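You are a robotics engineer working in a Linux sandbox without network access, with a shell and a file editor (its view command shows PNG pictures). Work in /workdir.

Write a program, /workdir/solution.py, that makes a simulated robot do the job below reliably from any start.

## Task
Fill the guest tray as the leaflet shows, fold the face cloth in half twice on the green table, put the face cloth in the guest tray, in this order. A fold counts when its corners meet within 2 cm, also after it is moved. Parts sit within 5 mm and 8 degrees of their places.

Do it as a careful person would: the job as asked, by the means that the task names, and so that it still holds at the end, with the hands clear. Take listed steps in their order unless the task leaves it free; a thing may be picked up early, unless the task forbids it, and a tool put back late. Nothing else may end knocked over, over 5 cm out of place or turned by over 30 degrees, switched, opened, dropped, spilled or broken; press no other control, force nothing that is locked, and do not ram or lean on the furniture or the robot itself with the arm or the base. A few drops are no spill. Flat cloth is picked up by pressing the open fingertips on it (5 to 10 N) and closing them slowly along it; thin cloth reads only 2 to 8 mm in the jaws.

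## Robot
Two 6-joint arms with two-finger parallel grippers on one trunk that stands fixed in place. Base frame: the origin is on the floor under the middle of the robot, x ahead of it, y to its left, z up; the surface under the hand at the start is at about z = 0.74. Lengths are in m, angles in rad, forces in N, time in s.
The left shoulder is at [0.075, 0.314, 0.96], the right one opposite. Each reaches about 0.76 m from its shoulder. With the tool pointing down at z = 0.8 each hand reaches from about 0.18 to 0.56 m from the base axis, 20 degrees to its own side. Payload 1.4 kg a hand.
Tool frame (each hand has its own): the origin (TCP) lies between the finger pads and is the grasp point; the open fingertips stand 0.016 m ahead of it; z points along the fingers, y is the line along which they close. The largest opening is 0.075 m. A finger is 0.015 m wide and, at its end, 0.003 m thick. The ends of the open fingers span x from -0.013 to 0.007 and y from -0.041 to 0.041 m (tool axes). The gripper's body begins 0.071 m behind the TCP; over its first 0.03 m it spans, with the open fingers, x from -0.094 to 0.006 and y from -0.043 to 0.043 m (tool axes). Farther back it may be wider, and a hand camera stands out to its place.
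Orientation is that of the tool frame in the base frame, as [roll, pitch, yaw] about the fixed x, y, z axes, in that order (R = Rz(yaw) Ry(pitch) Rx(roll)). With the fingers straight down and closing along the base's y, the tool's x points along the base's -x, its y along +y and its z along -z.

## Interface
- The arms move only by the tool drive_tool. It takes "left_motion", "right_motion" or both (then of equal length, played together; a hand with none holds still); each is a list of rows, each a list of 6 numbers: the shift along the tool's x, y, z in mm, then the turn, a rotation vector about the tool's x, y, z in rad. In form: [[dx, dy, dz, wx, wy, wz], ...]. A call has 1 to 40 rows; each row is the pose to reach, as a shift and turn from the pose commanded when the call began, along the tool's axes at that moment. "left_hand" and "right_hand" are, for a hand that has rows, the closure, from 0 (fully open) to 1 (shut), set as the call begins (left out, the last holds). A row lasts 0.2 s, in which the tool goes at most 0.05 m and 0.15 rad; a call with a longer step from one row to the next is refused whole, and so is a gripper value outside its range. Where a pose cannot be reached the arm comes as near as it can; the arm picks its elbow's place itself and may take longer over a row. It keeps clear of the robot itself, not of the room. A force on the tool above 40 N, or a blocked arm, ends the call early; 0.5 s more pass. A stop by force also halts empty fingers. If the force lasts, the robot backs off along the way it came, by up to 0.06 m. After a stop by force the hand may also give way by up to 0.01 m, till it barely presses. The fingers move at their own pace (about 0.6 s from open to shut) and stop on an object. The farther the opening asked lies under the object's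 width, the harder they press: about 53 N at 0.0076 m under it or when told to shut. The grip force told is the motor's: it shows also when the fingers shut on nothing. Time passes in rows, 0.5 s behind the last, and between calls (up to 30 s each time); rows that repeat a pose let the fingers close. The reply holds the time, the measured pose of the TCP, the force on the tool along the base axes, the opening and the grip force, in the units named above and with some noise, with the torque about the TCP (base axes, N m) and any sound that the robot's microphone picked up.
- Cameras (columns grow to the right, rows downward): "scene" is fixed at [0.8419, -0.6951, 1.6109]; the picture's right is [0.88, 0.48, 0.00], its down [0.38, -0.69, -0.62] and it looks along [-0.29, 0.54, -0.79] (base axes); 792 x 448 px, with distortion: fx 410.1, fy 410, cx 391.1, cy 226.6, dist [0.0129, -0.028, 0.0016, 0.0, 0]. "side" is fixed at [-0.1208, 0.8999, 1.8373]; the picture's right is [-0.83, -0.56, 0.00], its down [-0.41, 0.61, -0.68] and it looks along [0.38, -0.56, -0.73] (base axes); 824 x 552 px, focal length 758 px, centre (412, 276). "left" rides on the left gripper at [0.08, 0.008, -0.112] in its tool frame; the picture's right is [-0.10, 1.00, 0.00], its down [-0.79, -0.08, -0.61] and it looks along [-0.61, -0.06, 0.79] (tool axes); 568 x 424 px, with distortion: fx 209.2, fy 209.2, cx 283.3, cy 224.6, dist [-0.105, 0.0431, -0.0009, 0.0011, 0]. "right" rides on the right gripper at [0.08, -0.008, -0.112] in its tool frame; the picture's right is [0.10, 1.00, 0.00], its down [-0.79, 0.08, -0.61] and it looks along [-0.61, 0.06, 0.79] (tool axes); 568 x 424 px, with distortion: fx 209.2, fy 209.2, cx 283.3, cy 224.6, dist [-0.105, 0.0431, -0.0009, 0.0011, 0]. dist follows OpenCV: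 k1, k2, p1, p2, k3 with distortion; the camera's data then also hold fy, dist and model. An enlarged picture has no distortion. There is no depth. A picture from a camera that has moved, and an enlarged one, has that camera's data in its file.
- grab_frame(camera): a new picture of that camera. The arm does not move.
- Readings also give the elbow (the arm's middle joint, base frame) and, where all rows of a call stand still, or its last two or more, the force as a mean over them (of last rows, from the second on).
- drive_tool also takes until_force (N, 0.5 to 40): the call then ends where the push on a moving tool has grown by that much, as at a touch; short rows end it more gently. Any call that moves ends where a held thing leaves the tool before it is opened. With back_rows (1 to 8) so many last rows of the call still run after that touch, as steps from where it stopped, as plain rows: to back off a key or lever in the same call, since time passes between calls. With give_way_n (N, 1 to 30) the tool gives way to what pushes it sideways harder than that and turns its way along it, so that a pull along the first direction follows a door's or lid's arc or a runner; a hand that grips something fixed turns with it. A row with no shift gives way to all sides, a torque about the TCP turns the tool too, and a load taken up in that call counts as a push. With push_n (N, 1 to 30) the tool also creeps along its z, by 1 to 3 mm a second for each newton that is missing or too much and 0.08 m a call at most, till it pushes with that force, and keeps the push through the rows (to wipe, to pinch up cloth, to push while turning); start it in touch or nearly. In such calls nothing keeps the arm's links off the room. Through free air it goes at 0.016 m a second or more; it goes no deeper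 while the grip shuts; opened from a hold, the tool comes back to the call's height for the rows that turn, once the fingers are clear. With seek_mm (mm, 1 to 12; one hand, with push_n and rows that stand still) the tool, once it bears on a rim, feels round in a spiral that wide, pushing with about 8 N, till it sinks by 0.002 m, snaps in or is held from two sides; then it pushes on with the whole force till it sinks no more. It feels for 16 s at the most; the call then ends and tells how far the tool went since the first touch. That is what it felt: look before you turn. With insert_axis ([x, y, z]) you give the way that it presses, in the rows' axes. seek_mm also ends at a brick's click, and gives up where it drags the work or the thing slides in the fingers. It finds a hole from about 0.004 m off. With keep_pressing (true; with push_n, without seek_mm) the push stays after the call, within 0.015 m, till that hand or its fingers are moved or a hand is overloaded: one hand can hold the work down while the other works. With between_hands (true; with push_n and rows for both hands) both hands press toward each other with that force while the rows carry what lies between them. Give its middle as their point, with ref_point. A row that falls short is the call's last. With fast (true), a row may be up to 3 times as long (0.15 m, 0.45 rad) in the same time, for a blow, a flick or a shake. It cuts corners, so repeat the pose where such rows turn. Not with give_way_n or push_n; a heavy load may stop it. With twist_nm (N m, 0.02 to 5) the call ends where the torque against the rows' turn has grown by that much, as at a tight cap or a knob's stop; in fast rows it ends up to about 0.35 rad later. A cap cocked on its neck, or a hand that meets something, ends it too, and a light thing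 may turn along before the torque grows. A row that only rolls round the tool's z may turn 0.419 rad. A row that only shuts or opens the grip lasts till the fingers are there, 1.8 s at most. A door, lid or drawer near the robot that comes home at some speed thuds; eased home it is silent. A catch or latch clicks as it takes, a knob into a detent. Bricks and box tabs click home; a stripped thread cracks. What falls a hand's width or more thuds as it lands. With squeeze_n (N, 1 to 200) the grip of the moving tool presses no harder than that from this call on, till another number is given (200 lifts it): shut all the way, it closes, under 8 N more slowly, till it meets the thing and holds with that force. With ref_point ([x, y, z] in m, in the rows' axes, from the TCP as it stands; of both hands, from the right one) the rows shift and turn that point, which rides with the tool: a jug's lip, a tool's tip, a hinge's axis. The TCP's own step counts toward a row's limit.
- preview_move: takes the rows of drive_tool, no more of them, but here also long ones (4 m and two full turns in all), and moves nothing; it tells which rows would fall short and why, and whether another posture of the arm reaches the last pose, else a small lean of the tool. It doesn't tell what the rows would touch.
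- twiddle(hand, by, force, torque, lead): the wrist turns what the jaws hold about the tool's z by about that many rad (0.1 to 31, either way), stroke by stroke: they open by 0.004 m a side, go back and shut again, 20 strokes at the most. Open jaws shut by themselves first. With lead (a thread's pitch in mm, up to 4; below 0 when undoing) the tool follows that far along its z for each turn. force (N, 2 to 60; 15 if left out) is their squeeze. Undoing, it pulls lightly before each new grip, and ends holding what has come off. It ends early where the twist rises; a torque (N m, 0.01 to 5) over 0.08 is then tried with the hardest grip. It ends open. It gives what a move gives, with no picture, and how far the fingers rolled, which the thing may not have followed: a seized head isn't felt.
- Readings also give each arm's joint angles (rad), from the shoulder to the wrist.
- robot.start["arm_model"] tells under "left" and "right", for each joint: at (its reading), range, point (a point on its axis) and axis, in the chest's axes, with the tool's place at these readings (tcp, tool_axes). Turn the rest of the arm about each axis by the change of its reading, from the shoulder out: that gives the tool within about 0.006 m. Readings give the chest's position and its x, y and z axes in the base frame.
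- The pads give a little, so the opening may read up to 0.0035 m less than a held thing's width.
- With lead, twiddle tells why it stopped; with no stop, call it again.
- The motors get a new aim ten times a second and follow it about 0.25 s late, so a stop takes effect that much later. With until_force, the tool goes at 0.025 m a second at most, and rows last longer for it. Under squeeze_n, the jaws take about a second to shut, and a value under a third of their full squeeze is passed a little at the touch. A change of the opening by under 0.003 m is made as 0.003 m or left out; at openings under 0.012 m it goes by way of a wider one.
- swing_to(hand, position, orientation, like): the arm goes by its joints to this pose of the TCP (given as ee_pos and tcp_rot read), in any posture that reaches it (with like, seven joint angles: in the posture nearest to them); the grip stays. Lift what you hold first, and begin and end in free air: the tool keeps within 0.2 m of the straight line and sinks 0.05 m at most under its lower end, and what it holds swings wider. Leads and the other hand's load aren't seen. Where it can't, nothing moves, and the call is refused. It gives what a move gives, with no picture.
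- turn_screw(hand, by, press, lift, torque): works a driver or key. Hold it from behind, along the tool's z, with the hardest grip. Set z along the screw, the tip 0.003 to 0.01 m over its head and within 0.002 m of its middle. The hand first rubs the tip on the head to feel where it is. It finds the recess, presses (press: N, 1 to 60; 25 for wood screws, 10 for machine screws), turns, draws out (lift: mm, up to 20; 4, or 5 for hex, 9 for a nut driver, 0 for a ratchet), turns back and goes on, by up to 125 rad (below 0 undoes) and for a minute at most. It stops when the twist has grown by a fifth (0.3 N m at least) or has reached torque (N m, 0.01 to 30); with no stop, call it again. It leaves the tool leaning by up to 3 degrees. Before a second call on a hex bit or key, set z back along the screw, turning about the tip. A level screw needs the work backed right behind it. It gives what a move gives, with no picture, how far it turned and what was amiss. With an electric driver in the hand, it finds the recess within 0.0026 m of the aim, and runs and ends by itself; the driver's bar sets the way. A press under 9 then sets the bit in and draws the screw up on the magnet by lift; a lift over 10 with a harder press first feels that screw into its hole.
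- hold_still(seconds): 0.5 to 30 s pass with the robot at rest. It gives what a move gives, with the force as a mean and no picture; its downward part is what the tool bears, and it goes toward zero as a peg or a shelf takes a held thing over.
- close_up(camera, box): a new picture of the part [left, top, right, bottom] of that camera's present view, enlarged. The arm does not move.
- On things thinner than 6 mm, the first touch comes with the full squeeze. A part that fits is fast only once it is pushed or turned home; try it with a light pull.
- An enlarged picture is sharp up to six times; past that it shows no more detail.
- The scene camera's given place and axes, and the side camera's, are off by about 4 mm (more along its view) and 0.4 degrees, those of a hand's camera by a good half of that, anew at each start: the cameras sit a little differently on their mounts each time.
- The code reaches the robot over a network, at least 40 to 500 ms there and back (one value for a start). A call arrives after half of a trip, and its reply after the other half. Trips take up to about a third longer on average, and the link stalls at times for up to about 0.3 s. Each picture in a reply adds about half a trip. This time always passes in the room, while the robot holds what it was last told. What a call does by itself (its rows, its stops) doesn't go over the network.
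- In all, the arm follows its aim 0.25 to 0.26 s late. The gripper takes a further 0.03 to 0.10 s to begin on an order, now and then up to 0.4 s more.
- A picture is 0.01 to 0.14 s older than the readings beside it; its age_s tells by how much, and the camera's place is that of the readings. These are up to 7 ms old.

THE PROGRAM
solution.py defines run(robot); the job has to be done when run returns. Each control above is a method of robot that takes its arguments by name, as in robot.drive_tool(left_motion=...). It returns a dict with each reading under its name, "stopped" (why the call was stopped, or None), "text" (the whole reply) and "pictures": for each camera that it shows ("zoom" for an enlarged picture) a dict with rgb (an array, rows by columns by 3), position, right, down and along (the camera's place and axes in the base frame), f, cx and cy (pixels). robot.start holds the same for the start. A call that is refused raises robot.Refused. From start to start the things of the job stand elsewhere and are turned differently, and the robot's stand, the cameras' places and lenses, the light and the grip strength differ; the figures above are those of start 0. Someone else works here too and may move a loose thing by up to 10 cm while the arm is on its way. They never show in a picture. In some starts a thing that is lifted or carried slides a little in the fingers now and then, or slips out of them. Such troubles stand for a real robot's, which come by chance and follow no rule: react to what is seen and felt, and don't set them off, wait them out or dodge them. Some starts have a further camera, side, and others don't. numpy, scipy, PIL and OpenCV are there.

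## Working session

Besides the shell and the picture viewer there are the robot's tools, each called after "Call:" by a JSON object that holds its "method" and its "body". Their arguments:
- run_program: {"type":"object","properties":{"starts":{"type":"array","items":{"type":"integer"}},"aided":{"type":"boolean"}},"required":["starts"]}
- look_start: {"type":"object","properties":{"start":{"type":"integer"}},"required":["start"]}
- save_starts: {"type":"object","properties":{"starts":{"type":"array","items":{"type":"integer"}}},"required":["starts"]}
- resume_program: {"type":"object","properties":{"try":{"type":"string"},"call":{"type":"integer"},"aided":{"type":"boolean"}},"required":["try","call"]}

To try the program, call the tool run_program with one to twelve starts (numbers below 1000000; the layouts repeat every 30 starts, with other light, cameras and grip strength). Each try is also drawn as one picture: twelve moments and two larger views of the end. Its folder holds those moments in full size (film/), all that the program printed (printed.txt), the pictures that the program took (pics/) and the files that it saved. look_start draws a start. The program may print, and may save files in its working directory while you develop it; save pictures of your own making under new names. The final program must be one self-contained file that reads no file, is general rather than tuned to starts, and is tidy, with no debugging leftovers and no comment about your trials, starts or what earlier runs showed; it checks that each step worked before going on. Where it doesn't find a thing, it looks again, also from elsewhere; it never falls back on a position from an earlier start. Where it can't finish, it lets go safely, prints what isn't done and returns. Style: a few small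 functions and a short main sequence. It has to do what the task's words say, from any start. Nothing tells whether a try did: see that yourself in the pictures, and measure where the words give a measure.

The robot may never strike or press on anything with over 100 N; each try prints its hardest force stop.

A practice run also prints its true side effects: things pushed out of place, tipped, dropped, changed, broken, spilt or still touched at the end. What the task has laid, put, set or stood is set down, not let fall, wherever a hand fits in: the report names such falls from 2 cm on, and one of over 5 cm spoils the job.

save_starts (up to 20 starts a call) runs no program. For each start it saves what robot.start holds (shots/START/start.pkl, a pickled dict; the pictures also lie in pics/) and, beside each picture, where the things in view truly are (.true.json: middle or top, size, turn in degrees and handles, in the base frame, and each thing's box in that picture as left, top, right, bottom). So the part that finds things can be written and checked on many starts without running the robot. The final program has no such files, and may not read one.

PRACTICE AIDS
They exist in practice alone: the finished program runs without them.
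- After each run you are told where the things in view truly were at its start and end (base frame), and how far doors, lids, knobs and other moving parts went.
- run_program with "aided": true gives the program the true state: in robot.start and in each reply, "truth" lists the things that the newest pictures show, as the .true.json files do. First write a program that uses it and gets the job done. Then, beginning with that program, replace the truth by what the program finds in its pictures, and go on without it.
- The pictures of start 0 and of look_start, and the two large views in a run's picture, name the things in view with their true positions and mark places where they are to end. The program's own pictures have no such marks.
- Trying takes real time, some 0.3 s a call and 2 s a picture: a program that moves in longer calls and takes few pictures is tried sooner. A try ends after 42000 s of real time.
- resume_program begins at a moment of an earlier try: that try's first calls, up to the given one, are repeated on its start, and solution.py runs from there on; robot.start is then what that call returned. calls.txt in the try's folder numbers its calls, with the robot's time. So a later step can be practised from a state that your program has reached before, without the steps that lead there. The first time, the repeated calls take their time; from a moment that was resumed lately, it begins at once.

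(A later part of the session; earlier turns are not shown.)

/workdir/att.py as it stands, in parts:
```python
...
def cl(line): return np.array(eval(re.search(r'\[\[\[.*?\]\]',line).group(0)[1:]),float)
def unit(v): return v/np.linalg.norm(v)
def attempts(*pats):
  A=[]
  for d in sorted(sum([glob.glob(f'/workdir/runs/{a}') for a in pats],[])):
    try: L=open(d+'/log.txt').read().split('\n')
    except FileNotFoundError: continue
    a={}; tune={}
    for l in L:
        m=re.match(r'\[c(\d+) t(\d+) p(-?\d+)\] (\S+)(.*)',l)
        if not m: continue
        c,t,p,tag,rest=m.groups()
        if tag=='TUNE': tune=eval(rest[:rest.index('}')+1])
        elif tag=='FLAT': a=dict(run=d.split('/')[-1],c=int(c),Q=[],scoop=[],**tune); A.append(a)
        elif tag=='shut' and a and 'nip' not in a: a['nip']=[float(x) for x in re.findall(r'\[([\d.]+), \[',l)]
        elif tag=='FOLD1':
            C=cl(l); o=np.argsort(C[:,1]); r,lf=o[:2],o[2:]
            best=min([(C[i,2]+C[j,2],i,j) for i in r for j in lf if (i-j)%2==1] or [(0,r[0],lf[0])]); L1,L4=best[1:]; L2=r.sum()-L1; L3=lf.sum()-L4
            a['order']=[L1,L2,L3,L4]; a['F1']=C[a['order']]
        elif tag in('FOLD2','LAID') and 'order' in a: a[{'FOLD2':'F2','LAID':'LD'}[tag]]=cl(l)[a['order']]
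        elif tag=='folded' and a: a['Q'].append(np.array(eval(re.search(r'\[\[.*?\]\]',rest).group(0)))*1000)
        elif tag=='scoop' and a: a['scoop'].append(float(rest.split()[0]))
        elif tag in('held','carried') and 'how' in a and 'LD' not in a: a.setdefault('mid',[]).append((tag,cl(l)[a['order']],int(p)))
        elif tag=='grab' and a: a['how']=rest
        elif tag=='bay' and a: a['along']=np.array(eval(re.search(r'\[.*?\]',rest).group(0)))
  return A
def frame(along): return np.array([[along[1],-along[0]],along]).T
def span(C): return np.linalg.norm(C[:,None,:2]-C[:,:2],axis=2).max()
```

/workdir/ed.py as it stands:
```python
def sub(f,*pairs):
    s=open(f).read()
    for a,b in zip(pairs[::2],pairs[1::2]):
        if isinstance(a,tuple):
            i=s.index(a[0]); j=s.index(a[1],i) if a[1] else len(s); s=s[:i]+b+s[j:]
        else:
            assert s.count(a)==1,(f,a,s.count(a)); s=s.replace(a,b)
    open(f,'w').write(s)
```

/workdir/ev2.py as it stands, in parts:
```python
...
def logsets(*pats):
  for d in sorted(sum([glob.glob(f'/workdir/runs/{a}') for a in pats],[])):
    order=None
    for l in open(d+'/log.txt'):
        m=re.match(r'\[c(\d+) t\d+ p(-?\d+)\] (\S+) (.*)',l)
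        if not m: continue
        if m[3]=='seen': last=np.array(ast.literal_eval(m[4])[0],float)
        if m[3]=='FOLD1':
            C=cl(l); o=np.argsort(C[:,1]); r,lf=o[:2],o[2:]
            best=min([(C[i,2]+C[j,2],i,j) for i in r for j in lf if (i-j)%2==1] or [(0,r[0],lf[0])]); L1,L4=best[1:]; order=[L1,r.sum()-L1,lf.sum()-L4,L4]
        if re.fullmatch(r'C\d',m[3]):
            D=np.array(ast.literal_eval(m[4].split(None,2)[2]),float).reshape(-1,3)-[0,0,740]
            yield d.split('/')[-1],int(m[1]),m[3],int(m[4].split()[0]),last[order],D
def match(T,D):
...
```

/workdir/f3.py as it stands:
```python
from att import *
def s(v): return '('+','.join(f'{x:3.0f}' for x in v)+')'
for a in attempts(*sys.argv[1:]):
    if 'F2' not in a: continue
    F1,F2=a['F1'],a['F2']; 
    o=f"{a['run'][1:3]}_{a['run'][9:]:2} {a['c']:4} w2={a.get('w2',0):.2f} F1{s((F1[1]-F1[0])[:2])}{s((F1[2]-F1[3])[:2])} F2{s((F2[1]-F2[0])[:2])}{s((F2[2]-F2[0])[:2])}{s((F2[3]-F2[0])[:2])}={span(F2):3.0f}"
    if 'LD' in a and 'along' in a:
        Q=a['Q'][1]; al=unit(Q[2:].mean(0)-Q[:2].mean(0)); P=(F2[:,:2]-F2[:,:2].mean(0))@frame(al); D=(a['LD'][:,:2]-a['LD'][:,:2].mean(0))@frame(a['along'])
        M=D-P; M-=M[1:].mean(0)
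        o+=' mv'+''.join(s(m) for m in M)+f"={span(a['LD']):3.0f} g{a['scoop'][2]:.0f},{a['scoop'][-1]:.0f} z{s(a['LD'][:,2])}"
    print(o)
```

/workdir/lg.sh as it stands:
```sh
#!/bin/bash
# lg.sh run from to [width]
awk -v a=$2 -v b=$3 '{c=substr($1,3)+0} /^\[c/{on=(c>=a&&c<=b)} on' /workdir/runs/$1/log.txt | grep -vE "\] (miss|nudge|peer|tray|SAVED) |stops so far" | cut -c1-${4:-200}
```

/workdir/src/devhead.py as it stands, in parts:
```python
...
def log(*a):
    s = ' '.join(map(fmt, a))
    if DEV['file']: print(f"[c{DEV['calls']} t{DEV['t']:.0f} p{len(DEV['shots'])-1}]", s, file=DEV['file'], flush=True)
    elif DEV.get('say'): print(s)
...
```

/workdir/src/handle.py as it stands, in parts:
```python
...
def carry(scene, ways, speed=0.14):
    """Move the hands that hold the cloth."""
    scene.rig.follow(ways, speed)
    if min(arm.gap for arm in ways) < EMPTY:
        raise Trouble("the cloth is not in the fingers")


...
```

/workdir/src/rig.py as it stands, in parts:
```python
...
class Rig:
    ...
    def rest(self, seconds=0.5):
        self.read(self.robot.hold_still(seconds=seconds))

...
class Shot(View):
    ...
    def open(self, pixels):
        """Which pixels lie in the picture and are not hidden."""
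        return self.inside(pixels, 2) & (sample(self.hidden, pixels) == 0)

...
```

```bash
cd /workdir
python3 - <<'E'
from ed import sub
sub('att.py',"        elif tag=='grab'","        elif tag in('slide1','slide2') and a: a[tag]=np.array(eval(rest))*1000\n        elif re.fullmatch(r'C\\d',tag) and a: a[tag]=np.array(eval(rest.split(None,2)[2]),float).reshape(-1,3)-[0,0,740]\n        elif tag=='grab'")
from att import *
for a in attempts('061_*'):
    if 'F2' in a: print(a['run'][9:],a['c'],'true',(a['F2']-a['F1'])[0,:2],(a['F2']-a['F1'])[1,:2],'s1',a['slide1'],'s2',a['slide2'],'err',(a['F2']-a['F1'])[:2,:2].mean(0)-a['slide2'], 'Q1move',a['Q'][1][1]-a['Q'][0][1])
E
```

```text
10 253 true [-1.  3.] [1. 3.] s1 [3.2 4.9] s2 [2.2 4.9] err [-2.2 -1.9] Q1move [0.1 5.3]
10 675 true [-3.  6.] [-4.  5.] s1 [-1.3  6.2] s2 [-1.3  6.2] err [-2.2 -0.7] Q1move [ -5. -14.]
11 400 true [-2.  2.] [-3.  1.] s1 [-1.  1.] s2 [-2.  3.] err [-0.5 -1.5] Q1move [  5.1 -11.3]
11 711 true [-2.  5.] [-3.  5.] s1 [0.6 4.1] s2 [-0.5  5. ] err [-2.  0.] Q1move [-2.7  3.7]
2 245 true [-2.  1.] [-2.  1.] s1 [-2.  1.] s2 [-3.  1.] err [1. 0.] Q1move [-0.9 -1.4]
2 629 true [-2.  4.] [-11.   3.] s1 [ 17.3 -10.6] s2 [-3.1  3.9] err [-3.4 -0.4] Q1move [-5.3 -3.3]
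2 1029 true [0. 6.] [-2.  3.] s1 [0.9 5. ] s2 [-0.1  5. ] err [-0.9 -0.5] Q1move [-7.1 -0.2]
20 623 true [0. 5.] [0. 4.] s1 [1.4 4.9] s2 [1.4 4.9] err [-1.4 -0.4] Q1move [-3.4 -1.5]
20 946 true [-2. 10.] [-2.  8.] s1 [-0.4  7.1] s2 [-1.2  9.1] err [-0.8 -0.1] Q1move [-8.7  0.7]
28 345 true [-1.  7.] [-2.  6.] s1 [-1.9  5.1] s2 [-1.9  5.1] err [0.4 1.4] Q1move [-2.7  4.8]
28 618 true [0. 7.] [-4.  4.] s1 [-0.6  5.1] s2 [-0.6  5.1] err [-1.4  0.4] Q1move [-8.9  2.5]
28 897 true [-1.  9.] [-4.  9.] s1 [-1.2  9. ] s2 [-1.2  9. ] err [-1.3  0. ] Q1move [-8.2  6.6]
4 495 true [-2.  7.] [-6.  6.] s1 [-4.1  7. ] s2 [-4.1  7. ] err [ 0.1 -0.5] Q1move [  1.5 -18.3]
4 831 true [-2.  5.] [-2.  4.] s1 [-1.7  4.1] s2 [-1.7  4.1] err [-0.3  0.4] Q1move [-4.3  4.2]
4 1145 true [-1.  6.] [-2.  3.] s1 [-1.5  6.1] s2 [-2.6  5.2] err [ 1.1 -0.7] Q1move [-2.2  4. ]
8 313 true [1. 9.] [0. 8.] s1 [0.  9.1] s2 [0.  9.1] err [ 0.5 -0.6] Q1move [-0.2  6.2]
8 604 true [-1.  9.] [-2.  9.] s1 [-3.4  8.3] s2 [-3.5  7.3] err [2.  1.7] Q1move [-3.1  0.5]
```

```bash
cd /workdir; python3 - <<'E'
from ed import sub
sub('att.py',"        elif tag=='grab'","        elif tag=='held' and 'F1' in a and 'F2' not in a: a['H']=cl(l)[a['order']]; a['Hp']=int(p); a['tip']=np.array(eval(re.search(r'\\] \\[\\[(\\[[-\\d., ]+\\]), ([\\d.]+)',l).group(1))); a['hg']=float(re.search(r'\\] \\[\\[(\\[[-\\d., ]+\\]), ([\\d.]+)',l).group(2))*1000\n        elif tag=='flip' and a: a['flip']=rest\n        elif tag=='grab'")
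from att import *
def s(v): return '('+','.join(f'{x:3.0f}' for x in v)+')'
for a in attempts('061_*'):
    if 'F2' in a:
        b=a['F2'][:2].mean(0)*[1,1,0]; Q=a['Q'][0]; ang=np.degrees(np.arctan2(*(Q[3]-Q[0])))
        print(a['run'][9:],a['c'],a['Hp'],a['flip'],f'{ang:.0f}',s(a['scoop'][:3]),f"{a['hg']:.0f}",'tip',s((a['tip']-b)[:2]),'held',s(a['H'][2]-b),s(a['H'][3]-b),'end',s(a['F2'][2]-b),s(a['F2'][3]-b))
E
```

```text
10 253 85  0.35 0.6 3 ( 41, 21,  8) 6 tip ( 64, 34) held ( -5,  0, 17) (-13, 22, 45) end ( -9,  0,  8) (-15,  6, 21)
10 675 188  0.35 0.6 6 ( 44, 21,  8) 6 tip ( 66, 32) held ( -2, 14, 61) (  4, 26, 60) end (-12,-14,  3) (-12, -2, 22)
11 400 117  0.35 0.6 -1 ( 42, 21, 11) 7 tip ( 62, 40) held (-26, 19, 39) ( -8, 50, 48) end (-24, -2,  6) (-16, 11, 24)
11 711 199  0.35 0.6 -5 ( 42, 21, 12) 8 tip ( 77, 44) held (  9, -8, 27) ( 16, 66, 45) end (  9,-12, 18) ( 10,  0, 24)
2 245 85  0.35 0.6 -1 ( 40, 20, 11) 8 tip ( 56, 40) held (-22, 52, 44) (  2, 61, 41) end (-26, -2,  9) ( -6, 10, 24)
2 629 185  0.35 0.6 -2 ( 43, 20, 10) 8 tip ( 65, 42) held (-13,  4, 29) ( 13, 66, 52) end (-14, -0,  9) ( -3, 16, 26)
2 1029 284  0.35 0.6 -1 ( 42, 22,  8) 7 tip ( 70, 34) held ( -2,  2, 46) (  2, 48, 57) end ( -4,-10, 12) ( -8,  2, 22)
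20 623 160  0.35 0.6 5 ( 42, 21,  8) 6 tip ( 63, 35) held (-19, 12, 30) ( -2, 63, 44) end (-20, 10,  6) (-15, 13, 28)
20 946 245  0.35 0.6 5 ( 42, 22,  8) 6 tip ( 64, 31) held ( -5,  8, 32) (  6, 39, 51) end ( -9,  4, 22) ( -2,  1, 24)
28 345 108  0.35 0.6 2 ( 42, 22, 12) 11 tip ( 70, 32) held ( 14,  6, 22) ( 18, 32, 21) end ( 14,  6, 22) ( 18, 32, 21)
28 618 186  0.35 0.6 5 ( 42, 22,  7) 6 tip ( 72, 28) held (  0, -0, 26) ( -2, 20, 37) end ( -0, -2, 21) (  0, -0, 26)
28 897 261  0.35 0.6 -1 ( 44, 21,  7) 6 tip ( 74, 36) held (  4, -5, 23) ( 12, 59, 41) end ( -0, -6, 13) (  8,  4, 23)
4 495 131  0.5 0.6 0 ( 42, 22, 12) 7 tip ( 58, 43) held (-22, 15, 37) (-10, 45, 55) end (-22,  1, 11) (-20,  8, 18)
4 831 218  0.35 0.6 4 ( 40, 22,  8) 6 tip ( 71, 28) held ( -1, -4, 27) (  8, 42, 46) end ( -4, -6, 12) (  3,  2, 23)
4 1145 303  0.35 0.6 5 ( 42, 20,  7) 6 tip ( 73, 28) held (  2, -4, 31) (  8, 35, 44) end (  2, -9, 23) (  7,  0, 23)
8 313 101  0.35 0.6 7 ( 43, 20, 13) 12 tip ( 64, 32) held (  8, 44, 35) (-38,132,  0) end ( 10, 24, 28) (-38,132,  0)
8 604 171  0.35 0.6 4 ( 45, 20,  8) 6 tip ( 66, 32) held ( -5,  5, 31) ( 14, 54, 32) end ( -7,  1, 24) (  6, -3, 22)
```

```bash
cd /workdir; cat > f4.py <<'E'
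from att import *
def s(v): return '('+','.join(f'{x:3.0f}' for x in v)+')'
X=[];Y=[]
for a in attempts(*sys.argv[1:]):
    if 'F2' in a:
        F1,F2=a['F1'][:,:2],a['F2'][:,:2]; Q=a['Q'][0]; r,l=F1[:2].mean(0),F1[2:].mean(0); al=unit(r-l); R=np.array([[-al[1],al[0]],al]).T
        alq=unit(Q[:2].mean(0)-Q[2:].mean(0)); held=np.array([.58,.42])@Q[2:]+38*alq
        dh=(held-l)@R; de=(a['tip'][:2]-F2[:2].mean(0))@R; M=(F2[2:].mean(0)-F2[:2].mean(0))@R
        print(a['run'][9:],a['c'],'Q',s((Q[0]-r)@R),s((Q[1]-r)@R),s((Q[2]-l)@R),s((Q[3]-l)@R),'len',f'{np.linalg.norm(r-l):.0f}','dh',s(dh),'de',s(de),'M',s(M),'res',s(M-de-dh*[-1,1]),f"g{a['scoop'][2]:.0f},{a['hg']:.0f}")
E
python3 f4.py '059_*' '061_*'
```

```text
1 386 Q (  2,  9) (142,  6) (141, -2) (-12, -5) len 289 dh ( 78, 34) de ( 69,-33) M (  7,  9) res ( 16,  8) g8,6
1 598 Q ( -2,  5) (143,  8) (144, -8) ( -0, -5) len 281 dh ( 84, 31) de ( 73,-27) M ( -4,  9) res (  6,  5) g11,7
1 822 Q ( -1,  6) (142,  8) (141, -5) ( -5, -4) len 283 dh ( 80, 33) de ( 75,-32) M (  4,  6) res (  9,  5) g8,6
14 296 Q ( -2,  2) (142,  9) (140,  1) ( -3, -5) len 287 dh ( 80, 36) de ( 75,-25) M (  6, 24) res ( 11, 13) g8,5
19 526 Q ( -7,  4) (139,  1) (137,-12) ( -7, -8) len 285 dh ( 77, 28) de ( 70,-27) M ( -3, 18) res (  4, 16) g11,6
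19 736 Q ( -4,  6) (139,  8) (136, -8) (-15, -9) len 282 dh ( 74, 29) de ( 68,-27) M ( 11, 16) res ( 17, 14) g6,6
19 965 Q ( -4,  5) (139,  3) (137, -2) (-12, -4) len 289 dh ( 75, 35) de ( 75,-28) M (  5, 22) res (  5, 15) g11,6
21 271 Q (  2,  9) (138,  9) (144,  1) (-11, -6) len 291 dh ( 79, 36) de ( 70,-23) M ( 20, 17) res ( 29,  4) g7,6
21 474 Q (  0,  4) (144, 12) (149, -3) (  1, -4) len 283 dh ( 87, 34) de ( 74,-25) M (  3, 19) res ( 16, 10) g8,6
21 663 Q ( -1,  3) (144,  5) (142,  2) ( -5, -5) len 291 dh ( 81, 37) de ( 78,-22) M (  7, 16) res (  9,  1) g8,6
21 864 Q ( -3,  2) (143, 11) (148, -4) (  2, -5) len 285 dh ( 86, 34) de ( 73,-30) M ( -4, -0) res (  9, -3) g7,6
3 332 Q ( -1, -0) (138, -2) (139,-12) (-11, -7) len 287 dh ( 77, 28) de ( 69,-41) M (  2, -0) res (  9, 13) g11,10
3 544 Q ( -5, -2) (134, -3) (138, -9) (-20, -9) len 288 dh ( 72, 29) de ( 70,-33) M ( -9, 17) res ( -7, 20) g9,6
3 790 Q ( -0,  2) (136, -1) (140, -9) (-18, -6) len 289 dh ( 74, 30) de ( 67,-42) M ( -4,  1) res (  4, 13) g12,12
5 379 Q ( -0,  2) (142,  2) (138,-10) ( -6, -6) len 287 dh ( 78, 30) de ( 75,-39) M (  6,  3) res ( 10, 12) g8,6
5 561 Q ( -2, -1) (139,  0) (136, -4) (-14, -2) len 289 dh ( 74, 35) de ( 71,-39) M (  5,  0) res (  8,  5) g10,9
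10 253 Q (-13,  4) (138,  8) (143,-12) ( -2, -4) len 281 dh ( 81, 29) de ( 63,-36) M (-12, -3) res (  6,  4) g8,6
10 675 Q (-10,  7) (134,-16) (107,-34) (-38, -7) len 271 dh ( 50, 15) de ( 57,-45) M (-10, 10) res (-17, 40) g8,6
11 400 Q ( -2, -0) (136,  9) (147, -7) (  4, -2) len 282 dh ( 86, 33) de ( 63,-37) M (-20, -5) res (  3, -1) g11,7
11 711 Q (  6,  7) (151,  1) (143, -6) (  2, -2) len 289 dh ( 84, 34) de ( 80,-37) M (  9,  6) res ( 13, 10) g12,8
2 245 Q (-10, -2) (133,  5) (137, -4) (-11, -4) len 285 dh ( 75, 34) de ( 56,-39) M (-16, -4) res (  3,  1) g11,8
2 629 Q ( -8, -1) (136,  4) (143, -2) ( -6, -2) len 287 dh ( 80, 36) de ( 67,-39) M ( -8, -8) res (  5, -6) g10,8
2 1029 Q ( -3,  3) (144,  9) (145, -9) (  0, -3) len 282 dh ( 84, 32) de ( 71,-32) M ( -7,  4) res (  6,  5) g8,7
20 623 Q (-13,  4) (134,  6) (140, -6) ( -4, -6) len 286 dh ( 79, 32) de ( 61,-38) M (-18,-11) res ( -1, -5) g8,6
20 946 Q ( -9,  7) (136,  4) (135, -6) (-11, -8) len 287 dh ( 74, 31) de ( 61,-37) M ( -6, -2) res (  7,  4) g8,6
28 345 Q ( -1,  7) (144,  1) (134, -5) ( -6, -3) len 293 dh ( 76, 34) de ( 68,-35) M ( 15,-19) res ( 24,-18) g12,11
28 618 Q ( -5,  6) (144,  5) (145, -8) (  1, -3) len 287 dh ( 84, 32) de ( 70,-33) M (  0,  1) res ( 15,  2) g7,6
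28 897 Q (  1,  4) (147,  4) (141, -5) ( -3, -0) len 292 dh ( 81, 35) de ( 74,-36) M (  4,  1) res ( 11,  2) g7,6
4 495 Q (-11,  1) (131,  1) (135, -7) ( -1, -5) len 288 dh ( 77, 31) de ( 60,-41) M (-21, -5) res ( -4,  5) g12,7
4 831 Q ( -4,  4) (141,  5) (135, -3) ( -8, -3) len 291 dh ( 75, 35) de ( 68,-34) M ( -0,  2) res (  7,  0) g8,6
4 1145 Q ( -1,  6) (143,  5) (137, -8) ( -4, -2) len 288 dh ( 78, 33) de ( 70,-35) M (  5,  4) res ( 14,  6) g7,6
8 313 Q (-13, -0) (136,  4) (144,-10) ( -2, -9) len 284 dh ( 81, 28) de ( 62,-38) M (-20,-77) res ( -1,-67) g13,12
8 604 Q ( -4,  5) (138, -3) (134,-11) (-11, -9) len 288 dh ( 74, 28) de ( 63,-38) M ( -0,  1) res ( 11, 11) g8,6
```

```bash
cd /workdir; cat > f5.py <<'E'
from att import *
from ev2 import match
R_=[]
for a in attempts(*sys.argv[1:]):
    if 'F2' in a and a['hg']<10.5 and span(a['F1'][2:])<35:
        F1,F2=a['F1'][:,:2],a['F2'][:,:2]; Q=a['Q'][0]; r,l=F1[:2].mean(0),F1[2:].mean(0); al=unit(r-l); R=np.array([[-al[1],al[0]],al]).T
        alq=unit(Q[:2].mean(0)-Q[2:].mean(0)); held=np.array([.58,.42])@Q[2:]+38*alq
        dh=(held-l)@R; de=(a['tip'][:2]-F2[:2].mean(0))@R; M=(F2[2:].mean(0)-F2[:2].mean(0))@R
        o=match(a['F1'][2:],a['C1'])[0][:2]@R if 'C1' in a else np.array([np.nan]*2)
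        R_.append([*M,*de,*dh,*o,*((F1[1]-F1[0])@R),*((F1[2]-F1[3])@R),*((F2[2]-F2[3])@R),np.linalg.norm(r-l),a['scoop'][2],*((F2[1]-F2[0])@R)])
A=np.array(R_); N='Mx My dex dey dhx dhy ox oy Rx Ry Lx Ly Tx Ty len g Bx By'.split()
def reg(y,*xs):
    B=A[:,[N.index(k) for k in (y,*xs)]]; B=B[np.isfinite(B).all(1)]; X=np.c_[np.ones(len(B)),B[:,1:]-B[:,1:].mean(0)]
    c=np.linalg.lstsq(X,B[:,0],rcond=None)[0]; r=B[:,0]-X@c; s=np.sqrt(r@r/(len(B)-len(c))); e=s*np.sqrt(np.diag(np.linalg.inv(X.T@X)))
    print(y,len(B),f'sd {B[:,0].std():.1f}->{s:.1f} mean {c[0]:.1f}',' '.join(f'{k}[{m:.1f}] {v:.2f}±{w:.2f}' for k,m,v,w in zip(xs,B[:,1:].mean(0),c[1:],e[1:])))
for q in ['Mx dex','Mx dex dhx','Mx dex dhx ox','Mx dex dhx dey','Mx dex dhx dey g','Mx dex dhx dey Lx','Mx dex dhx dey len','My dey','My dey dhy','My dey dhy oy','My dey dhy dex','My dey dhy dex dhx','My dey dhy dex dhx len','Tx Lx','Tx Lx Ly','Ty Ly','Ty Ly Lx','Bx Rx','By Ry']: reg(*q.split())
E
python3 f5.py '059_*' '061_*'
```

```text
Mx 29 sd 9.6->7.2 mean -1.2 dex[69.4] 1.15±0.24
Mx 29 sd 9.6->6.6 mean -1.2 dex[69.4] 1.37±0.23 dhx[79.0] -0.79±0.33
Mx 14 sd 9.4->4.3 mean -6.4 dex[66.2] 1.73±0.23 dhx[79.3] -1.28±0.42 ox[-1.5] -0.12±0.41
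Mx 29 sd 9.6->6.5 mean -1.2 dex[69.4] 1.20±0.26 dhx[79.0] -0.82±0.32 dey[-33.3] 0.36±0.25
Mx 29 sd 9.6->6.0 mean -1.2 dex[69.4] 1.25±0.24 dhx[79.0] -0.87±0.29 dey[-33.3] 0.17±0.25 g[8.7] -1.64±0.69
Mx 29 sd 9.6->6.6 mean -1.2 dex[69.4] 1.21±0.28 dhx[79.0] -0.85±0.39 dey[-33.3] 0.37±0.27 Lx[-13.2] 0.03±0.19
Mx 29 sd 9.6->6.4 mean -1.2 dex[69.4] 1.04±0.29 dhx[79.0] -0.60±0.36 dey[-33.3] 0.42±0.26 len[286.4] 0.56±0.45
My 29 sd 9.4->5.3 mean 5.4 dey[-33.3] 1.41±0.18
My 29 sd 9.4->5.3 mean 5.4 dey[-33.3] 1.47±0.19 dhy[32.6] -0.39±0.39
My 14 sd 4.8->4.5 mean -1.4 dey[-36.6] 1.19±0.61 dhy[32.5] -0.16±0.64 oy[-1.0] 0.16±1.74
My 29 sd 9.4->4.9 mean 5.4 dey[-33.3] 1.26±0.19 dhy[32.6] -0.59±0.37 dex[69.4] 0.45±0.19
My 29 sd 9.4->3.9 mean 5.4 dey[-33.3] 1.28±0.15 dhy[32.6] -0.39±0.30 dex[69.4] 0.62±0.16 dhx[79.0] -0.76±0.19
My 29 sd 9.4->4.0 mean 5.4 dey[-33.3] 1.26±0.17 dhy[32.6] -0.34±0.39 dex[69.4] 0.64±0.18 dhx[79.0] -0.80±0.25 len[286.4] -0.08±0.35
Tx 29 sd 8.9->7.6 mean -6.9 Lx[-13.2] 0.62±0.17
Tx 29 sd 8.9->7.6 mean -6.9 Lx[-13.2] 0.65±0.18 Ly[12.5] -0.33±0.42
Ty 29 sd 5.7->4.5 mean 7.1 Ly[12.5] -1.09±0.24
Ty 29 sd 5.7->4.3 mean 7.1 Ly[12.5] -1.19±0.23 Lx[-13.2] 0.19±0.10
Bx 29 sd 8.2->2.0 mean 2.0 Rx[3.7] 1.14±0.05
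By 29 sd 3.2->1.3 mean 4.4 Ry[2.9] 0.91±0.08
```

```bash
cd /workdir
cat > f6.py <<'E'
from att import *
import ast
for d in sorted(sum([glob.glob(f'runs/{a}') for a in sys.argv[1:]],[])):
    k=-99; out=''
    try: L=open(d+'/log.txt')
    except: continue
    for l in L:
        m=re.match(r'\[c(\d+) t\d+ p(-?\d+)\] (\S+) (.*)',l)
        if not m: continue
        if m[3]=='FLAT': k=0; S=[]
        if m[3]=='corner':
            k+=1
            if k in(3,4):
                g,c,sc,T=re.match(r'(\[.*?\]) (\[.*?\]) ([-\d.]+) (.*)',m[4]).groups(); c=np.array(eval(c))*1000; T=np.array(eval(T)[0]); i=np.linalg.norm(T-[*c,0],axis=1).argmin(); S.append((i,T[i]))
                out+=(f'\n c{m[1]} p{m[2]}' if k==3 else '')+f' {float(sc):.2f}{(T[i]-[*c,0]).round().astype(int).tolist()}'.replace(', ',',')
        if m[3]=='FOLD1': C=cl(l); out+=' mv'+''.join(str((C[i]-t)[:2].astype(int).tolist()) for i,t in S).replace(', ',',')
        if m[3]=='TROUBLE' and k in(3,4): out+=' !'+m[4][:20]; k=99
    if out: print(d[5:],out)
E
python3 f6.py '059_*' '060_*' '061_*'
```

```text
059_start1 
 c398 p87 0.99[2,-2,3] 0.95[3,4,3] mv[1,0][8,-2]
 c611 p148 0.98[1,-2,3] 0.98[2,2,3] mv[4,-5][4,2]
 c834 p210 0.99[2,-2,4] 0.95[6,3,11] mv[2,-3][4,2] !the fold is not neat
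059_start14 
 c309 p70 0.97[0,-6,13] 0.97[1,1,8] mv[-2,2][5,1]
 c502 p123 0.58[7,0,3] 0.94[0,-1,3] mv[0,-1][14,0] !the fold is not neat
059_start19 
 c537 p117 0.94[6,-6,9] 0.93[9,0,3] mv[4,-2][0,1]
 c748 p177 0.97[8,-3,5] 0.95[12,3,12] mv[1,-3][1,1]
 c978 p239 0.98[7,-3,3] 0.99[8,0,3] mv[0,-3][5,1]
059_start21 
 c283 p67 0.98[1,0,3] 0.84[-1,2,3] mv[0,-1][0,0]
 c485 p129 0.97[0,-1,6] 0.94[3,4,9] mv[0,-1][4,2]
 c677 p188 1.00[-2,-2,4] 1.00[2,2,6] mv[2,2][0,0]
 c875 p247 0.99[-2,-3,3] 0.98[3,2,3] mv[2,-2][3,-1]
059_start3 
 c344 p80 0.99[0,-8,3] 0.95[4,-6,3] mv[4,-4][1,1] !the move was cut sho
 c558 p131 0.98[2,-6,3] 0.95[5,-6,12] mv[4,-4][5,0] !the fold is not neat
 c803 p195 0.99[3,-7,7] 0.98[7,-6,9] mv[4,-2][-2,1]
 c1050 p258 0.72[5,-6,6] 0.63[-18,16,12] !the lower half of th
059_start5 
 c282 p68 0.98[2,-5,3] 0.96[7,-2,11] mv[3,-5][4,1] !the cloth is out of 
 c390 p98 0.98[4,-5,9] 0.99[4,-3,8] mv[1,-5][2,1]
 c572 p157 0.99[4,-5,11] 0.98[4,-3,4] mv[3,-2][7,2]
060_start7 
 c807 p53 0.99[4,-1,3] 0.73[20,27,3] mv[0,-1][-6,0]
061_start10 
 c264 p63 0.99[5,-3,3] 0.94[7,2,9] mv[2,-4][1,3]
 c689 p166 0.64[31,-35,3] 0.97[7,2,3] mv[8,-17][-10,-9]
 c1006 p248 0.93[4,-4,3] 0.86[10,-1,3] mv[2,-3][-3,-1]
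061_start11 
 c243 p61 0.64[27,38,3] 0.95[0,2,4] !the lower half of th
 c412 p95 0.99[-6,-4,5] 0.99[0,2,6] mv[4,-6][7,2]
 c724 p178 1.00[-6,-4,9] 0.98[2,0,10] mv[2,-2][0,0]
 c1003 p253 0.71[-4,-6,10] 0.96[-1,2,3] mv[8,-6][9,1] !the fold is not neat
061_start2 
 c256 p63 0.99[0,-6,3] 1.00[3,-1,5] mv[7,-3][9,3]
 c642 p163 0.99[1,-4,3] 1.00[2,-1,3] mv[1,-2][11,3]
 c1041 p262 1.00[1,-5,5] 0.97[4,-1,3] mv[4,-3][4,1]
061_start20 
 c348 p75 0.98[6,-8,8] 0.56[18,10,69] !the lower half of th
 c498 p106 0.69[49,-7,3] 0.89[7,0,3] !the lower half of th
 c566 p122 0.84[9,-5,3] 0.68[7,3,5] !a pose is out of rea
 c635 p138 0.97[8,-5,3] 0.88[7,1,4] mv[-1,-2][4,2]
 c959 p223 0.94[8,-6,3] 0.82[9,1,10] mv[2,1][4,3]
061_start28 
 c357 p86 0.93[6,-1,6] 0.97[1,4,3] mv[1,1][1,0]
 c631 p164 0.97[3,-1,3] 0.87[2,3,7] mv[0,-1][0,-1]
 c909 p240 0.99[4,0,3] 1.00[2,2,5] mv[1,1][0,0]
061_start4 
 c507 p109 0.98[3,-4,10] 1.00[3,1,3] mv[1,0][5,1]
 c844 p196 0.90[5,-2,5] 0.76[3,2,6] mv[0,1][5,2]
 c1157 p281 0.93[4,-1,3] 0.79[3,3,3] mv[-1,-2][3,-1]
061_start8 
 c325 p79 0.92[6,-3,5] 0.95[6,2,3] mv[1,-4][0,-1]
 c615 p149 0.96[6,-2,3] 0.96[6,1,3] mv[6,-3][0,0]
 c1070 p254 0.96[4,-6,3] 0.97[8,-2,5] mv[0,1][1,0] !the cloth is out of 
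```

```bash
cd /workdir; python3 - <<'E'
from att import *
for a in attempts('060_*','061_*'):
    if 'C4' in a: print(a['run'],a['c'],((a['C4'][:,:2]-a['C4'][:1,:2])@frame(a['along'])).round().tolist(),a['C4'][:,2], np.linalg.norm(a['C4'][:,:2]-a['C3'][-1,:2],axis=1))
E
grep -h "\] C[34] " runs/061_start{11,8,20}/log.txt runs/060_start7/log.txt | cut -c1-40
```

```text
060_start7 796 [[0.0, 0.0], [-8.0, 5.0], [-11.0, -2.0]] [11.  31.2 22.8] [140.1 132.5 128.9]
061_start10 253 [[0.0, 0.0], [-14.0, 7.0]] [19.  32.8] [146.3 132.2]
061_start10 675 [[0.0, 0.0], [-19.0, -8.0]] [19.2 34.5] [169.  151.1]
061_start11 400 [[0.0, 0.0], [-18.0, -9.0]] [18.8 38.5] [155.5 137.3]
061_start2 245 [[0.0, 0.0]] [16.5] [136.7]
061_start28 345 [] [] []
061_start4 495 [[0.0, 0.0], [14.0, 6.0]] [33.2 20.8] [143.  157.5]
061_start4 831 [[0.0, 0.0], [-2.0, 10.0]] [10.9 27.6] [147.7 146.5]
[c557 t1156 p143] C3 6 right [[288.5, -2
[c569 t1176 p147] C4 4 right [[430.4, -1
[c867 t1784 p225] C3 6 right [[283.6, -2
[c756 t1703 p196] C3 5 right [[517.2, -2
[c779 t1592 p186] C3 6 right [[484.0, -1
[c1101 t2225 p271] C3 6 right [[461.1, -
[c685 t1362 p24] C3 6 right [[430.1, -31
[c697 t1381 p28] C4 4 right [[542.1, -24
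[c949 t1861 p101] C3 6 right [[399.5, -2
[c961 t1879 p105] C4 4 right [[548.7, -2
```

```bash
cd /workdir; for a in "061_start20 565 567" "061_start10 1057 1067" "061_start28 1005 1014" "061_start8 1085 1092" "061_start8 1117 1123"; do echo "== $a"; ./lg.sh $a 230 | grep -v "pressed"; done
```

```text
== 061_start20 565 567
[c566 t1214 p122] corner [0.3403, 0.3772] [0.3823, 0.4112] 0.8405 [[[391, 104, 63], [349, 113, 5], [391, 406, 3], [393, 348, 57]], 0.51]
[c567 t1214 p123] corner [0.3403, 0.0772] [0.3423, 0.1102] 0.6847 [[[391, 104, 63], [349, 113, 5], [391, 406, 3], [393, 348, 57]], 0.51]
[c567 t1214 p123] lower left [0.3823, 0.4112]
[c567 t1214 p123] goal left [0.3202, 0.3727] [0.3353, 0.3549] [0.377, 0.4018] [0.3886, 0.3816, 0.74]
[c567 t1214 p123] lower right [0.3423, 0.1102]
[c567 t1214 p123] goal right [0.3351, 0.0809] [0.3521, 0.1033] [0.342, 0.1001] [0.3628, 0.119, 0.74]
[c567 t1214 p123] TROUBLE a pose is out of reach
== 061_start10 1057 1067
[c1058 t2157 p265] C0 6 right [[331.7, -52.4, 751.3]]
[c1059 t2167 p265] flip 0.65 0.6
[c1060 t2167 p266] corner [0.3325, -0.0561] [0.332, -0.0531] 0.9822 [[[336, -51, 8], [285, 231, 20], [291, 245, 3], [337, -45, 3]], 0.51]
[c1066 t2178 p267] STOPPED None [left hand out of reach, approached as far as the arm can: row 2 (row 2: the arm would meet the robot's body; short by 0.006 m and 0.017 rad)]
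[c1067 t2179 p267] TROUBLE the move was cut short
== 061_start28 1005 1014
[c1010 t1976 p272] scoop 56.7 [-4.1705, -10.5481, -3.0585] [1.3, -1.0, 6.7]
[c1011 t1977 p272] scoop 41.1 [-4.2699, -14.882, -3.3865] [0.9, -0.7, 9.0]
[c1012 t1978 p272] scoop 27.3 [-4.7193, -18.3393, -3.2223] [-2.5, -3.1, 13.2]
[c1013 t1979 p272]   >> stopped in row 2 (right hand): the force on the tool passed its limit at 40 N (the readings are from after the stop); the commanded pose is now the measured one
[c1013 t1979 p272] STOPPED stopped in row 2 (right hand): the force on the tool passed its limit at 40 N (the readings are from after the stop); the commanded pose is now the measured one []
[c1014 t1980 p272] TROUBLE the move was cut short
== 061_start8 1085 1092
[c1085 t2551 p259] seen [[[342, 230, 18], [351, 239, 3], [371, -55, 3], [379, -54, 9]], 0.51]
[c1085 t2551 p259] folded [[0.3695, -0.0552], [0.5158, -0.0428], [0.4793, 0.253], [0.3384, 0.2402]] [0.1468, 0.2981, 0.1415, 0.2971] [0.0049, 0.0106, 0.0022, 0.0097]
== 061_start8 1117 1123
[c1122 t2610 p271] C0 6 right [[366.2, -53.8, 743.6], [374.0, -53.8, 749.9]]
[c1123 t2621 p271] TROUBLE the cloth is out of reach
```

```bash
cd /workdir; cat > f7.py <<'E'
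from att import *
for d in sorted(sum([glob.glob(f'runs/{a}') for a in sys.argv[1:]],[])):
    on=False
    try: L=open(d+'/log.txt')
    except: continue
    for l in L:
        m=re.match(r'\[c(\d+) t\d+ p(-?\d+)\] (\S+) (.*)',l)
        if not m: continue
        if m[3]=='grab': on=True; out=f'{d[6:8]}_{d[14:]} c{m[1]} {m[4]}:'
        if on and m[3]=='scoop':
            g,e,f=re.match(r'(\S+) (\[.*?\]) (\[.*\])',m[4]).groups(); e,f=eval(e),eval(f); out+=f' {float(g):.0f}({e[1]:.0f},{e[2]:.0f}){f[2]:.0f}N'
        if on and m[3] in('held','TROUBLE'): on=False; print(out,m[3][0])
E
python3 f7.py '059_*' '061_*'
```

```text
Traceback (most recent call last):
  File "/workdir/f7.py", line 11, in <module>
    g,e,f=re.match(r'(\S+) (\[.*?\]) (\[.*\])',m[4]).groups(); e,f=eval(e),eval(f); out+=f' {float(g):.0f}({e[1]:.0f},{e[2]:.0f}){f[2]:.0f}N'
          ^^^^^^^^^^^^^^^^^^^^^^^^^^^^^^^^^^^^^^^^^^^^^^^^^
AttributeError: 'NoneType' object has no attribute 'groups'
```

```bash
cd /workdir; sed -i 's/(\\\[.\*?\\\]) (\\\[.\*\\\])/(\\[.*?\\]) ?(.*)/; s/eval(e),eval(f)/eval(e),eval(f or "[0,0,0]")/' f7.py; python3 f7.py '059_start3' '059_start1' '061_*'
```

```text
59_1 c456 -1 0.05: 60(-10,1)0N 42(-13,0)0N 27(-14,1)0N 14(-8,-0)0N h
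59_1 c663 -1 0.05: 59(-11,-0)0N 41(-13,-0)0N 27(-17,0)0N 10(-7,0)0N h
59_1 c888 -1 0.05: 59(-10,1)0N 41(-13,0)0N 27(-14,1)0N 15(-5,-0)0N h
59_3 c403 -1 0.05: 59(-8,-0)0N 41(-12,0)0N 27(-16,0)0N T
59_3 c631 -1 0.05: 59(-9,0)0N 41(-12,0)0N 27(-16,0)0N 10(-8,-1)0N h
59_3 c866 -1 0.05: 56(-10,-0)0N 41(-14,0)0N 27(-18,-0)0N 15(-12,-2)0N h
61_10 c363 -1 0.05: 56(-7,-1)7N 42(-10,-1)10N 26(-13,-1)9N 15(-7,-3)10N h
61_10 c788 -1 0.05: 58(-9,-1)8N 42(-10,-1)10N 26(-13,0)2N 16(-5,-1)10N h
61_11 c511 -1 0.05: 58(-11,0)6N 40(-14,1)3N 28(-17,0)9N 16(-16,1)5N h
61_11 c819 -1 0.05: 56(-7,0)4N 42(-13,1)6N 28(-18,1)3N 16(-15,2)5N h
61_2 c353 -1 0.05: 56(-9,1)8N 40(-12,-0)6N 26(-16,0)10N 14(-12,1)5N h
61_2 c740 -1 0.05: 57(-9,1)6N 42(-14,1)8N 28(-21,0)10N 19(-18,1)4N h
61_2 c1141 -1 0.05: 56(-10,0)6N 41(-14,-0)8N 27(-19,0)10N 15(-14,0)6N h
61_20 c733 -1 0.28: 56(-9,0)6N 42(-15,0)10N 28(-19,0)11N 12(-15,1)4N h
61_20 c1055 -1 0.28: 58(-13,0)8N 40(-16,0)4N 28(-19,1)11N 15(-17,1)5N h
61_28 c455 -1 0.05: 56(-8,-2)7N 41(-12,-3)7N 28(-18,-2)9N 13(-11,-0)5N h
61_28 c727 1 0.05: 58(-11,-3)4N 40(-14,-3)9N 28(-17,-3)12N 16(-14,-2)6N h
61_28 c1003 1 0.05: 57(-11,-3)7N 41(-15,-3)9N 27(-18,-3)13N T
61_4 c606 -1 0.05: 56(-8,-1)6N 42(-13,-1)8N 28(-16,-1)11N 15(-11,-3)12N h
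61_4 c942 -1 0.05: 57(-9,-1)5N 41(-13,-1)5N 28(-16,-1)10N 16(-12,-4)11N h
61_4 c1255 -1 0.05: 57(-9,-1)6N 40(-12,-1)7N 28(-15,-0)11N 15(-11,-4)12N h
61_8 c713 -1 0.05: 57(-10,-1)7N 42(-13,-1)6N 27(-18,-0)10N 13(-11,1)4N h
```

```bash
cd /workdir; cat vw.py | head -20; ./lg.sh 061_start20 336 349 250 | grep -E "laying|FLAT|corner"; ./lg.sh 061_start20 486 499 250 | grep -E "laying|FLAT|corner" ; ./lg.sh 061_start20 554 566 250 | grep -E "laying|FLAT"; ./lg.sh 061_start11 231 244 250 | grep -E "laying|FLAT|corner"
```

```text
exec(open('/workdir/dev.py').read())
run,cols,W=sys.argv[1],int(sys.argv[2]),int(sys.argv[3]); S,X=load('runs/'+run)
keys=sys.argv[4:]; ims=[]
for i,s in enumerate(S):
    if not keys or str(i) in keys or s.note in keys:
        im=cv2.resize(s.rgb,(W,int(W*.62)),interpolation=cv2.INTER_AREA); cv2.putText(im,f'{i} {s.note}',(4,14),0,.45,(255,255,255)); ims.append(im)
sheet(ims,cols=cols)
[c337 t694 p73] corner [0.3354, 0.3666] [0.3352, 0.3696] 0.9704 [[[363, 74, 7], [647, 80, 3], [635, 367, 3], [343, 367, 4]], 0.99]
[c338 t694 p74] corner [0.352, 0.0791] [0.3571, 0.0764] 0.9895 [[[363, 74, 7], [647, 80, 3], [635, 367, 3], [343, 367, 4]], 0.99]
[c348 t714 p75] corner [0.3403, 0.3773] [0.3423, 0.3623] 0.9765 [[[386, 118, 69], [447, 175, 3], [348, 354, 8], [398, 339, 64]], 0.5]
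[c349 t714 p76] corner [0.3403, 0.0773] [0.3683, 0.1083] 0.557 [[[386, 118, 69], [447, 175, 3], [348, 354, 8], [398, 339, 64]], 0.5]
[c486 t1027 p103] FLAT [[[634, 73, 3], [344, 71, 10], [337, 357, 3], [629, 372, 3]], 1.0]
[c486 t1027 p103] laying [[0.3345, 0.3632], [0.3361, 0.0756]] [-0.04, 0.32] span 0.2343 0 [[left, 0.26, [0.0119, -0.0118]], [right, 0.2304, [0.0118, 0.0119]]]
[c489 t1039 p104] corner [0.3345, 0.3632] [0.3305, 0.3652] 0.9153 [[[634, 73, 3], [344, 71, 10], [337, 357, 3], [629, 372, 3]], 1.0]
[c490 t1039 p105] corner [0.3361, 0.0756] [0.3341, 0.0746] 0.9741 [[[634, 73, 3], [344, 71, 10], [337, 357, 3], [629, 372, 3]], 1.0]
[c498 t1057 p106] corner [0.3403, 0.3773] [0.3593, 0.3653] 0.6878 [[[346, 103, 3], [393, 102, 62], [392, 339, 58], [408, 358, 3]], 0.53]
[c499 t1057 p107] corner [0.3403, 0.0773] [0.3393, 0.1033] 0.8928 [[[346, 103, 3], [393, 102, 62], [392, 339, 58], [408, 358, 3]], 0.53]
[c554 t1184 p119] FLAT [[[339, 78, 5], [632, 89, 3], [617, 386, 4], [330, 369, 3]], 1.0]
[c554 t1184 p119] laying [[0.3211, 0.3706], [0.3372, 0.0804]] [-0.04, 0.32] span 0.2455 0 [[left, 0.2598, [0.0125, -0.0112]], [right, 0.2279, [0.0112, 0.0125]]]
[c231 t501 p58] FLAT [[[547, 375, 3], [541, 77, 3], [254, 92, 8], [253, 375, 3]], 1.0]
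[c231 t501 p58] laying [[0.2611, 0.3764], [0.2628, 0.0895]] [-0.04, 0.32] span 0.2417 0 [[left, 0.1455, [0.012, -0.0118]], [right, 0.0983, [0.0118, 0.012]]]
[c234 t512 p59] corner [0.2611, 0.3764] [0.258, 0.3784] 0.9781 [[[547, 375, 3], [541, 77, 3], [254, 92, 8], [253, 375, 3]], 1.0]
[c235 t512 p60] corner [0.2628, 0.0895] [0.2558, 0.0885] 0.9297 [[[547, 375, 3], [541, 77, 3], [254, 92, 8], [253, 375, 3]], 1.0]
[c243 t530 p61] corner [0.28, 0.3825] [0.308, 0.3495] 0.6406 [[[335, 387, 3], [316, 90, 4], [318, 120, 64], [318, 352, 54]], 0.52]
[c244 t530 p62] corner [0.28, 0.0825] [0.316, 0.0885] 0.948 [[[335, 387, 3], [316, 90, 4], [318, 120, 64], [318, 352, 54]], 0.52]
```

```bash
cd /workdir; python3 vw.py 061_start20 4 330 70 75 76 77 106 107 122 123 && echo ok
```

```text
ok
```

View /workdir/v/s.png

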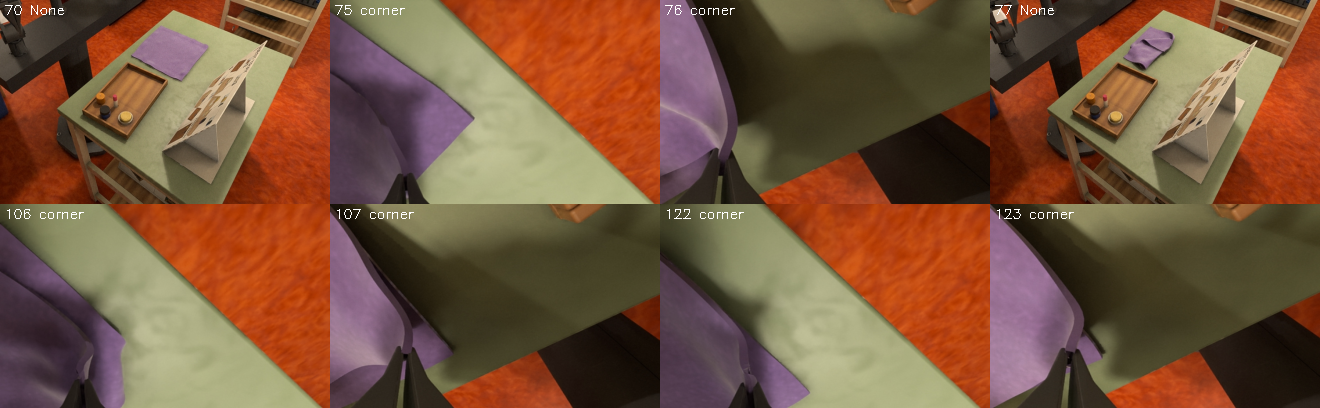

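```bash
cd /workdir; ./lg.sh 061_start2 1160 1260 150 | grep -E "seated|TROUBLE|close|locate|pick|sunk"; grep -h TAKEN runs/061_start*/log.txt | sed 's/.*\]\], [0-9.]*\] //' | awk '{print $(NF-5),$(NF-4),$(NF-2),$NF}' | tr '\n' ';'; echo; ./lg.sh 061_start10 440 492 170 | grep -E "seen|shut|TROUBLE|pressed"; ./lg.sh 061_start4 400 408 170 | grep -E "seen|open|edges|TROUBLE"
```

```text
[c1190 t2362 p311] seated soap 0.9192 [1.1695, -1.2742, -0.1625, -6.8665, -2.596, -0.0] true offset [[1.5, -0.6], foot, 12, tilt, 0]
[c1192 t2365 p312] seated pot 0.6838 [5.458, 0.1555, -5.6572, -119.337, 293.5507, 0.0] true offset [[1.2, 0.6], foot, 6, tilt, 0]
[c1192 t2365 p312] pick pot right -1.9628 -1.1872
[c1194 t2370 p313] close pot 0.6774 [2.1223, 1.7396, -3.137] true [[-2.9, 0.3, 7.7], 0]
[c1208 t2393 p315] sunk [1.5884, 1.7634, -11.2204] true offset [[2.3, 0.1], foot, 6, tilt, 0]
[c1211 t2396 p316] seated pot 0.7143 [0.596, 0.6025, 0.8476, 27.9538, 85.1127, -0.0] true offset [[2.3, -0.3], foot, 6, tilt, 0]
[c1213 t2402 p317] seated candle 0.8208 [-1.7606, 1.4155, -1.6789, 1.7278, -4.7004, 0.0] true offset [[-1.3, 0.6], foot, 6, tilt, 0]
[c1215 t2406 p318] seated balm 0.2727 [-0.7569, 5.2621, -2.5521, -70.4468, -22.5959, 0.0] true offset [[-8.0, -0.2], foot, 5, tilt, 18]
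[c1215 t2406 p318] pick balm right -0.0789 -1.0007
[c1217 t2414 p319] close balm 0.2222 [-0.06, -0.9383, -0.2625] true [[-9.3, -2.5, 2.7], 18]
[c1217 t2414 p319] TROUBLE the balm is not where it was
[c1233 t2442 p326] locate balm 1.4716 [0.457, -0.1581, 0.7465] [-0.3014, 0.0281, 0.9531] [0.445, -0.153, 0.779]
[c1233 t2442 p326] pick balm right -0.0639 -1.0007
[c1235 t2451 p327] close balm 0.8367 [-0.5887, 6.4848, 3.0148] true [[-0.9, 0.4, -1.7], 18]
[c1246 t2470 p329] sunk [1.4462, 0.316, -10.0545] true offset [[2.0, -0.4], foot, 8, tilt, 1]
[c1249 t2473 p330] seated balm 0.9091 [1.0115, -0.2678, -0.6639, -26.1533, 57.706, -0.0] true offset [[2.0, 0.8], foot, 6, tilt, 0]
[[-0.6, 0.4], 6, 0]];[[-0.6, 0.4], 6, 0]];[[1.1, 1.3], 6, 0]];[[1.1, 1.3], 6, 0]];[[-8.0, 2.9], 5, 17]];[[-8.0, 2.9], 5, 17]];[[-1.0, 0.4], 6, 0]];[[1.5, -0.5], 6, 0]];[[1.5, -0.6], 6, 0]];[[-0.1, 0.6], 6, 0]];[[-0.1, 0.7], 6, 0]];[[1.3, 0.1], 6, 0]];
[c447 t924 p121] seen [[[508, 84, 3], [498, 68, 3], [502, 60, 7], [518, 107, 3]], 0.2]
[c453 t932 p124] seen [[[508, 84, 3], [498, 68, 3], [502, 60, 7], [518, 107, 3]], 0.2]
[c457 t941 p124] pressed [[[398.6582, 199.8796, 7.9092], [4.2203, -0.7688, 2.3004], [1.1, 1.2, 9.2]]]
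[c458 t943 p124] shut [[0.0, [2.8109, 0.5639, 2.7617]]]
[c459 t944 p124] TROUBLE the cloth is not in the fingers
[c469 t961 p127] seen [[[508, 85, 3], [499, 68, 3], [501, 60, 7], [518, 107, 3]], 0.21]
[c473 t970 p127] pressed [[[389.4292, 184.5846, 8.6934], [1.3173, -0.3882, 1.6406], [1.3, 2.2, 11.0]]]
[c474 t972 p127] shut [[0.2, [1.5894, 0.3277, 2.5989]]]
[c475 t974 p127] TROUBLE the cloth is not in the fingers
[c485 t991 p130] seen [[[508, 85, 3], [501, 67, 3], [501, 61, 8], [518, 109, 3]], 0.22]
[c489 t1000 p130] pressed [[[391.8359, 193.1506, 9.2381], [0.6818, -0.0358, 1.4063], [0.6, 0.2, 11.3]]]
[c490 t1002 p130] shut [[0.0, [0.2751, 0.9684, 1.7853]]]
[c491 t1004 p130] TROUBLE the cloth is not in the fingers
[c408 t891 p91] seen [[[218, 267, 3], [261, -13, 3], [535, 80, 6], [423, 356, 4]], 0.95]
[c408 t891 p91] open 0.9031 [0.2965, 0.2938, 0.2759, 0.2913] [0.011, 0.007, 0.0054, 0.0186]
[c408 t891 p91] TROUBLE the cloth is out of reach
```

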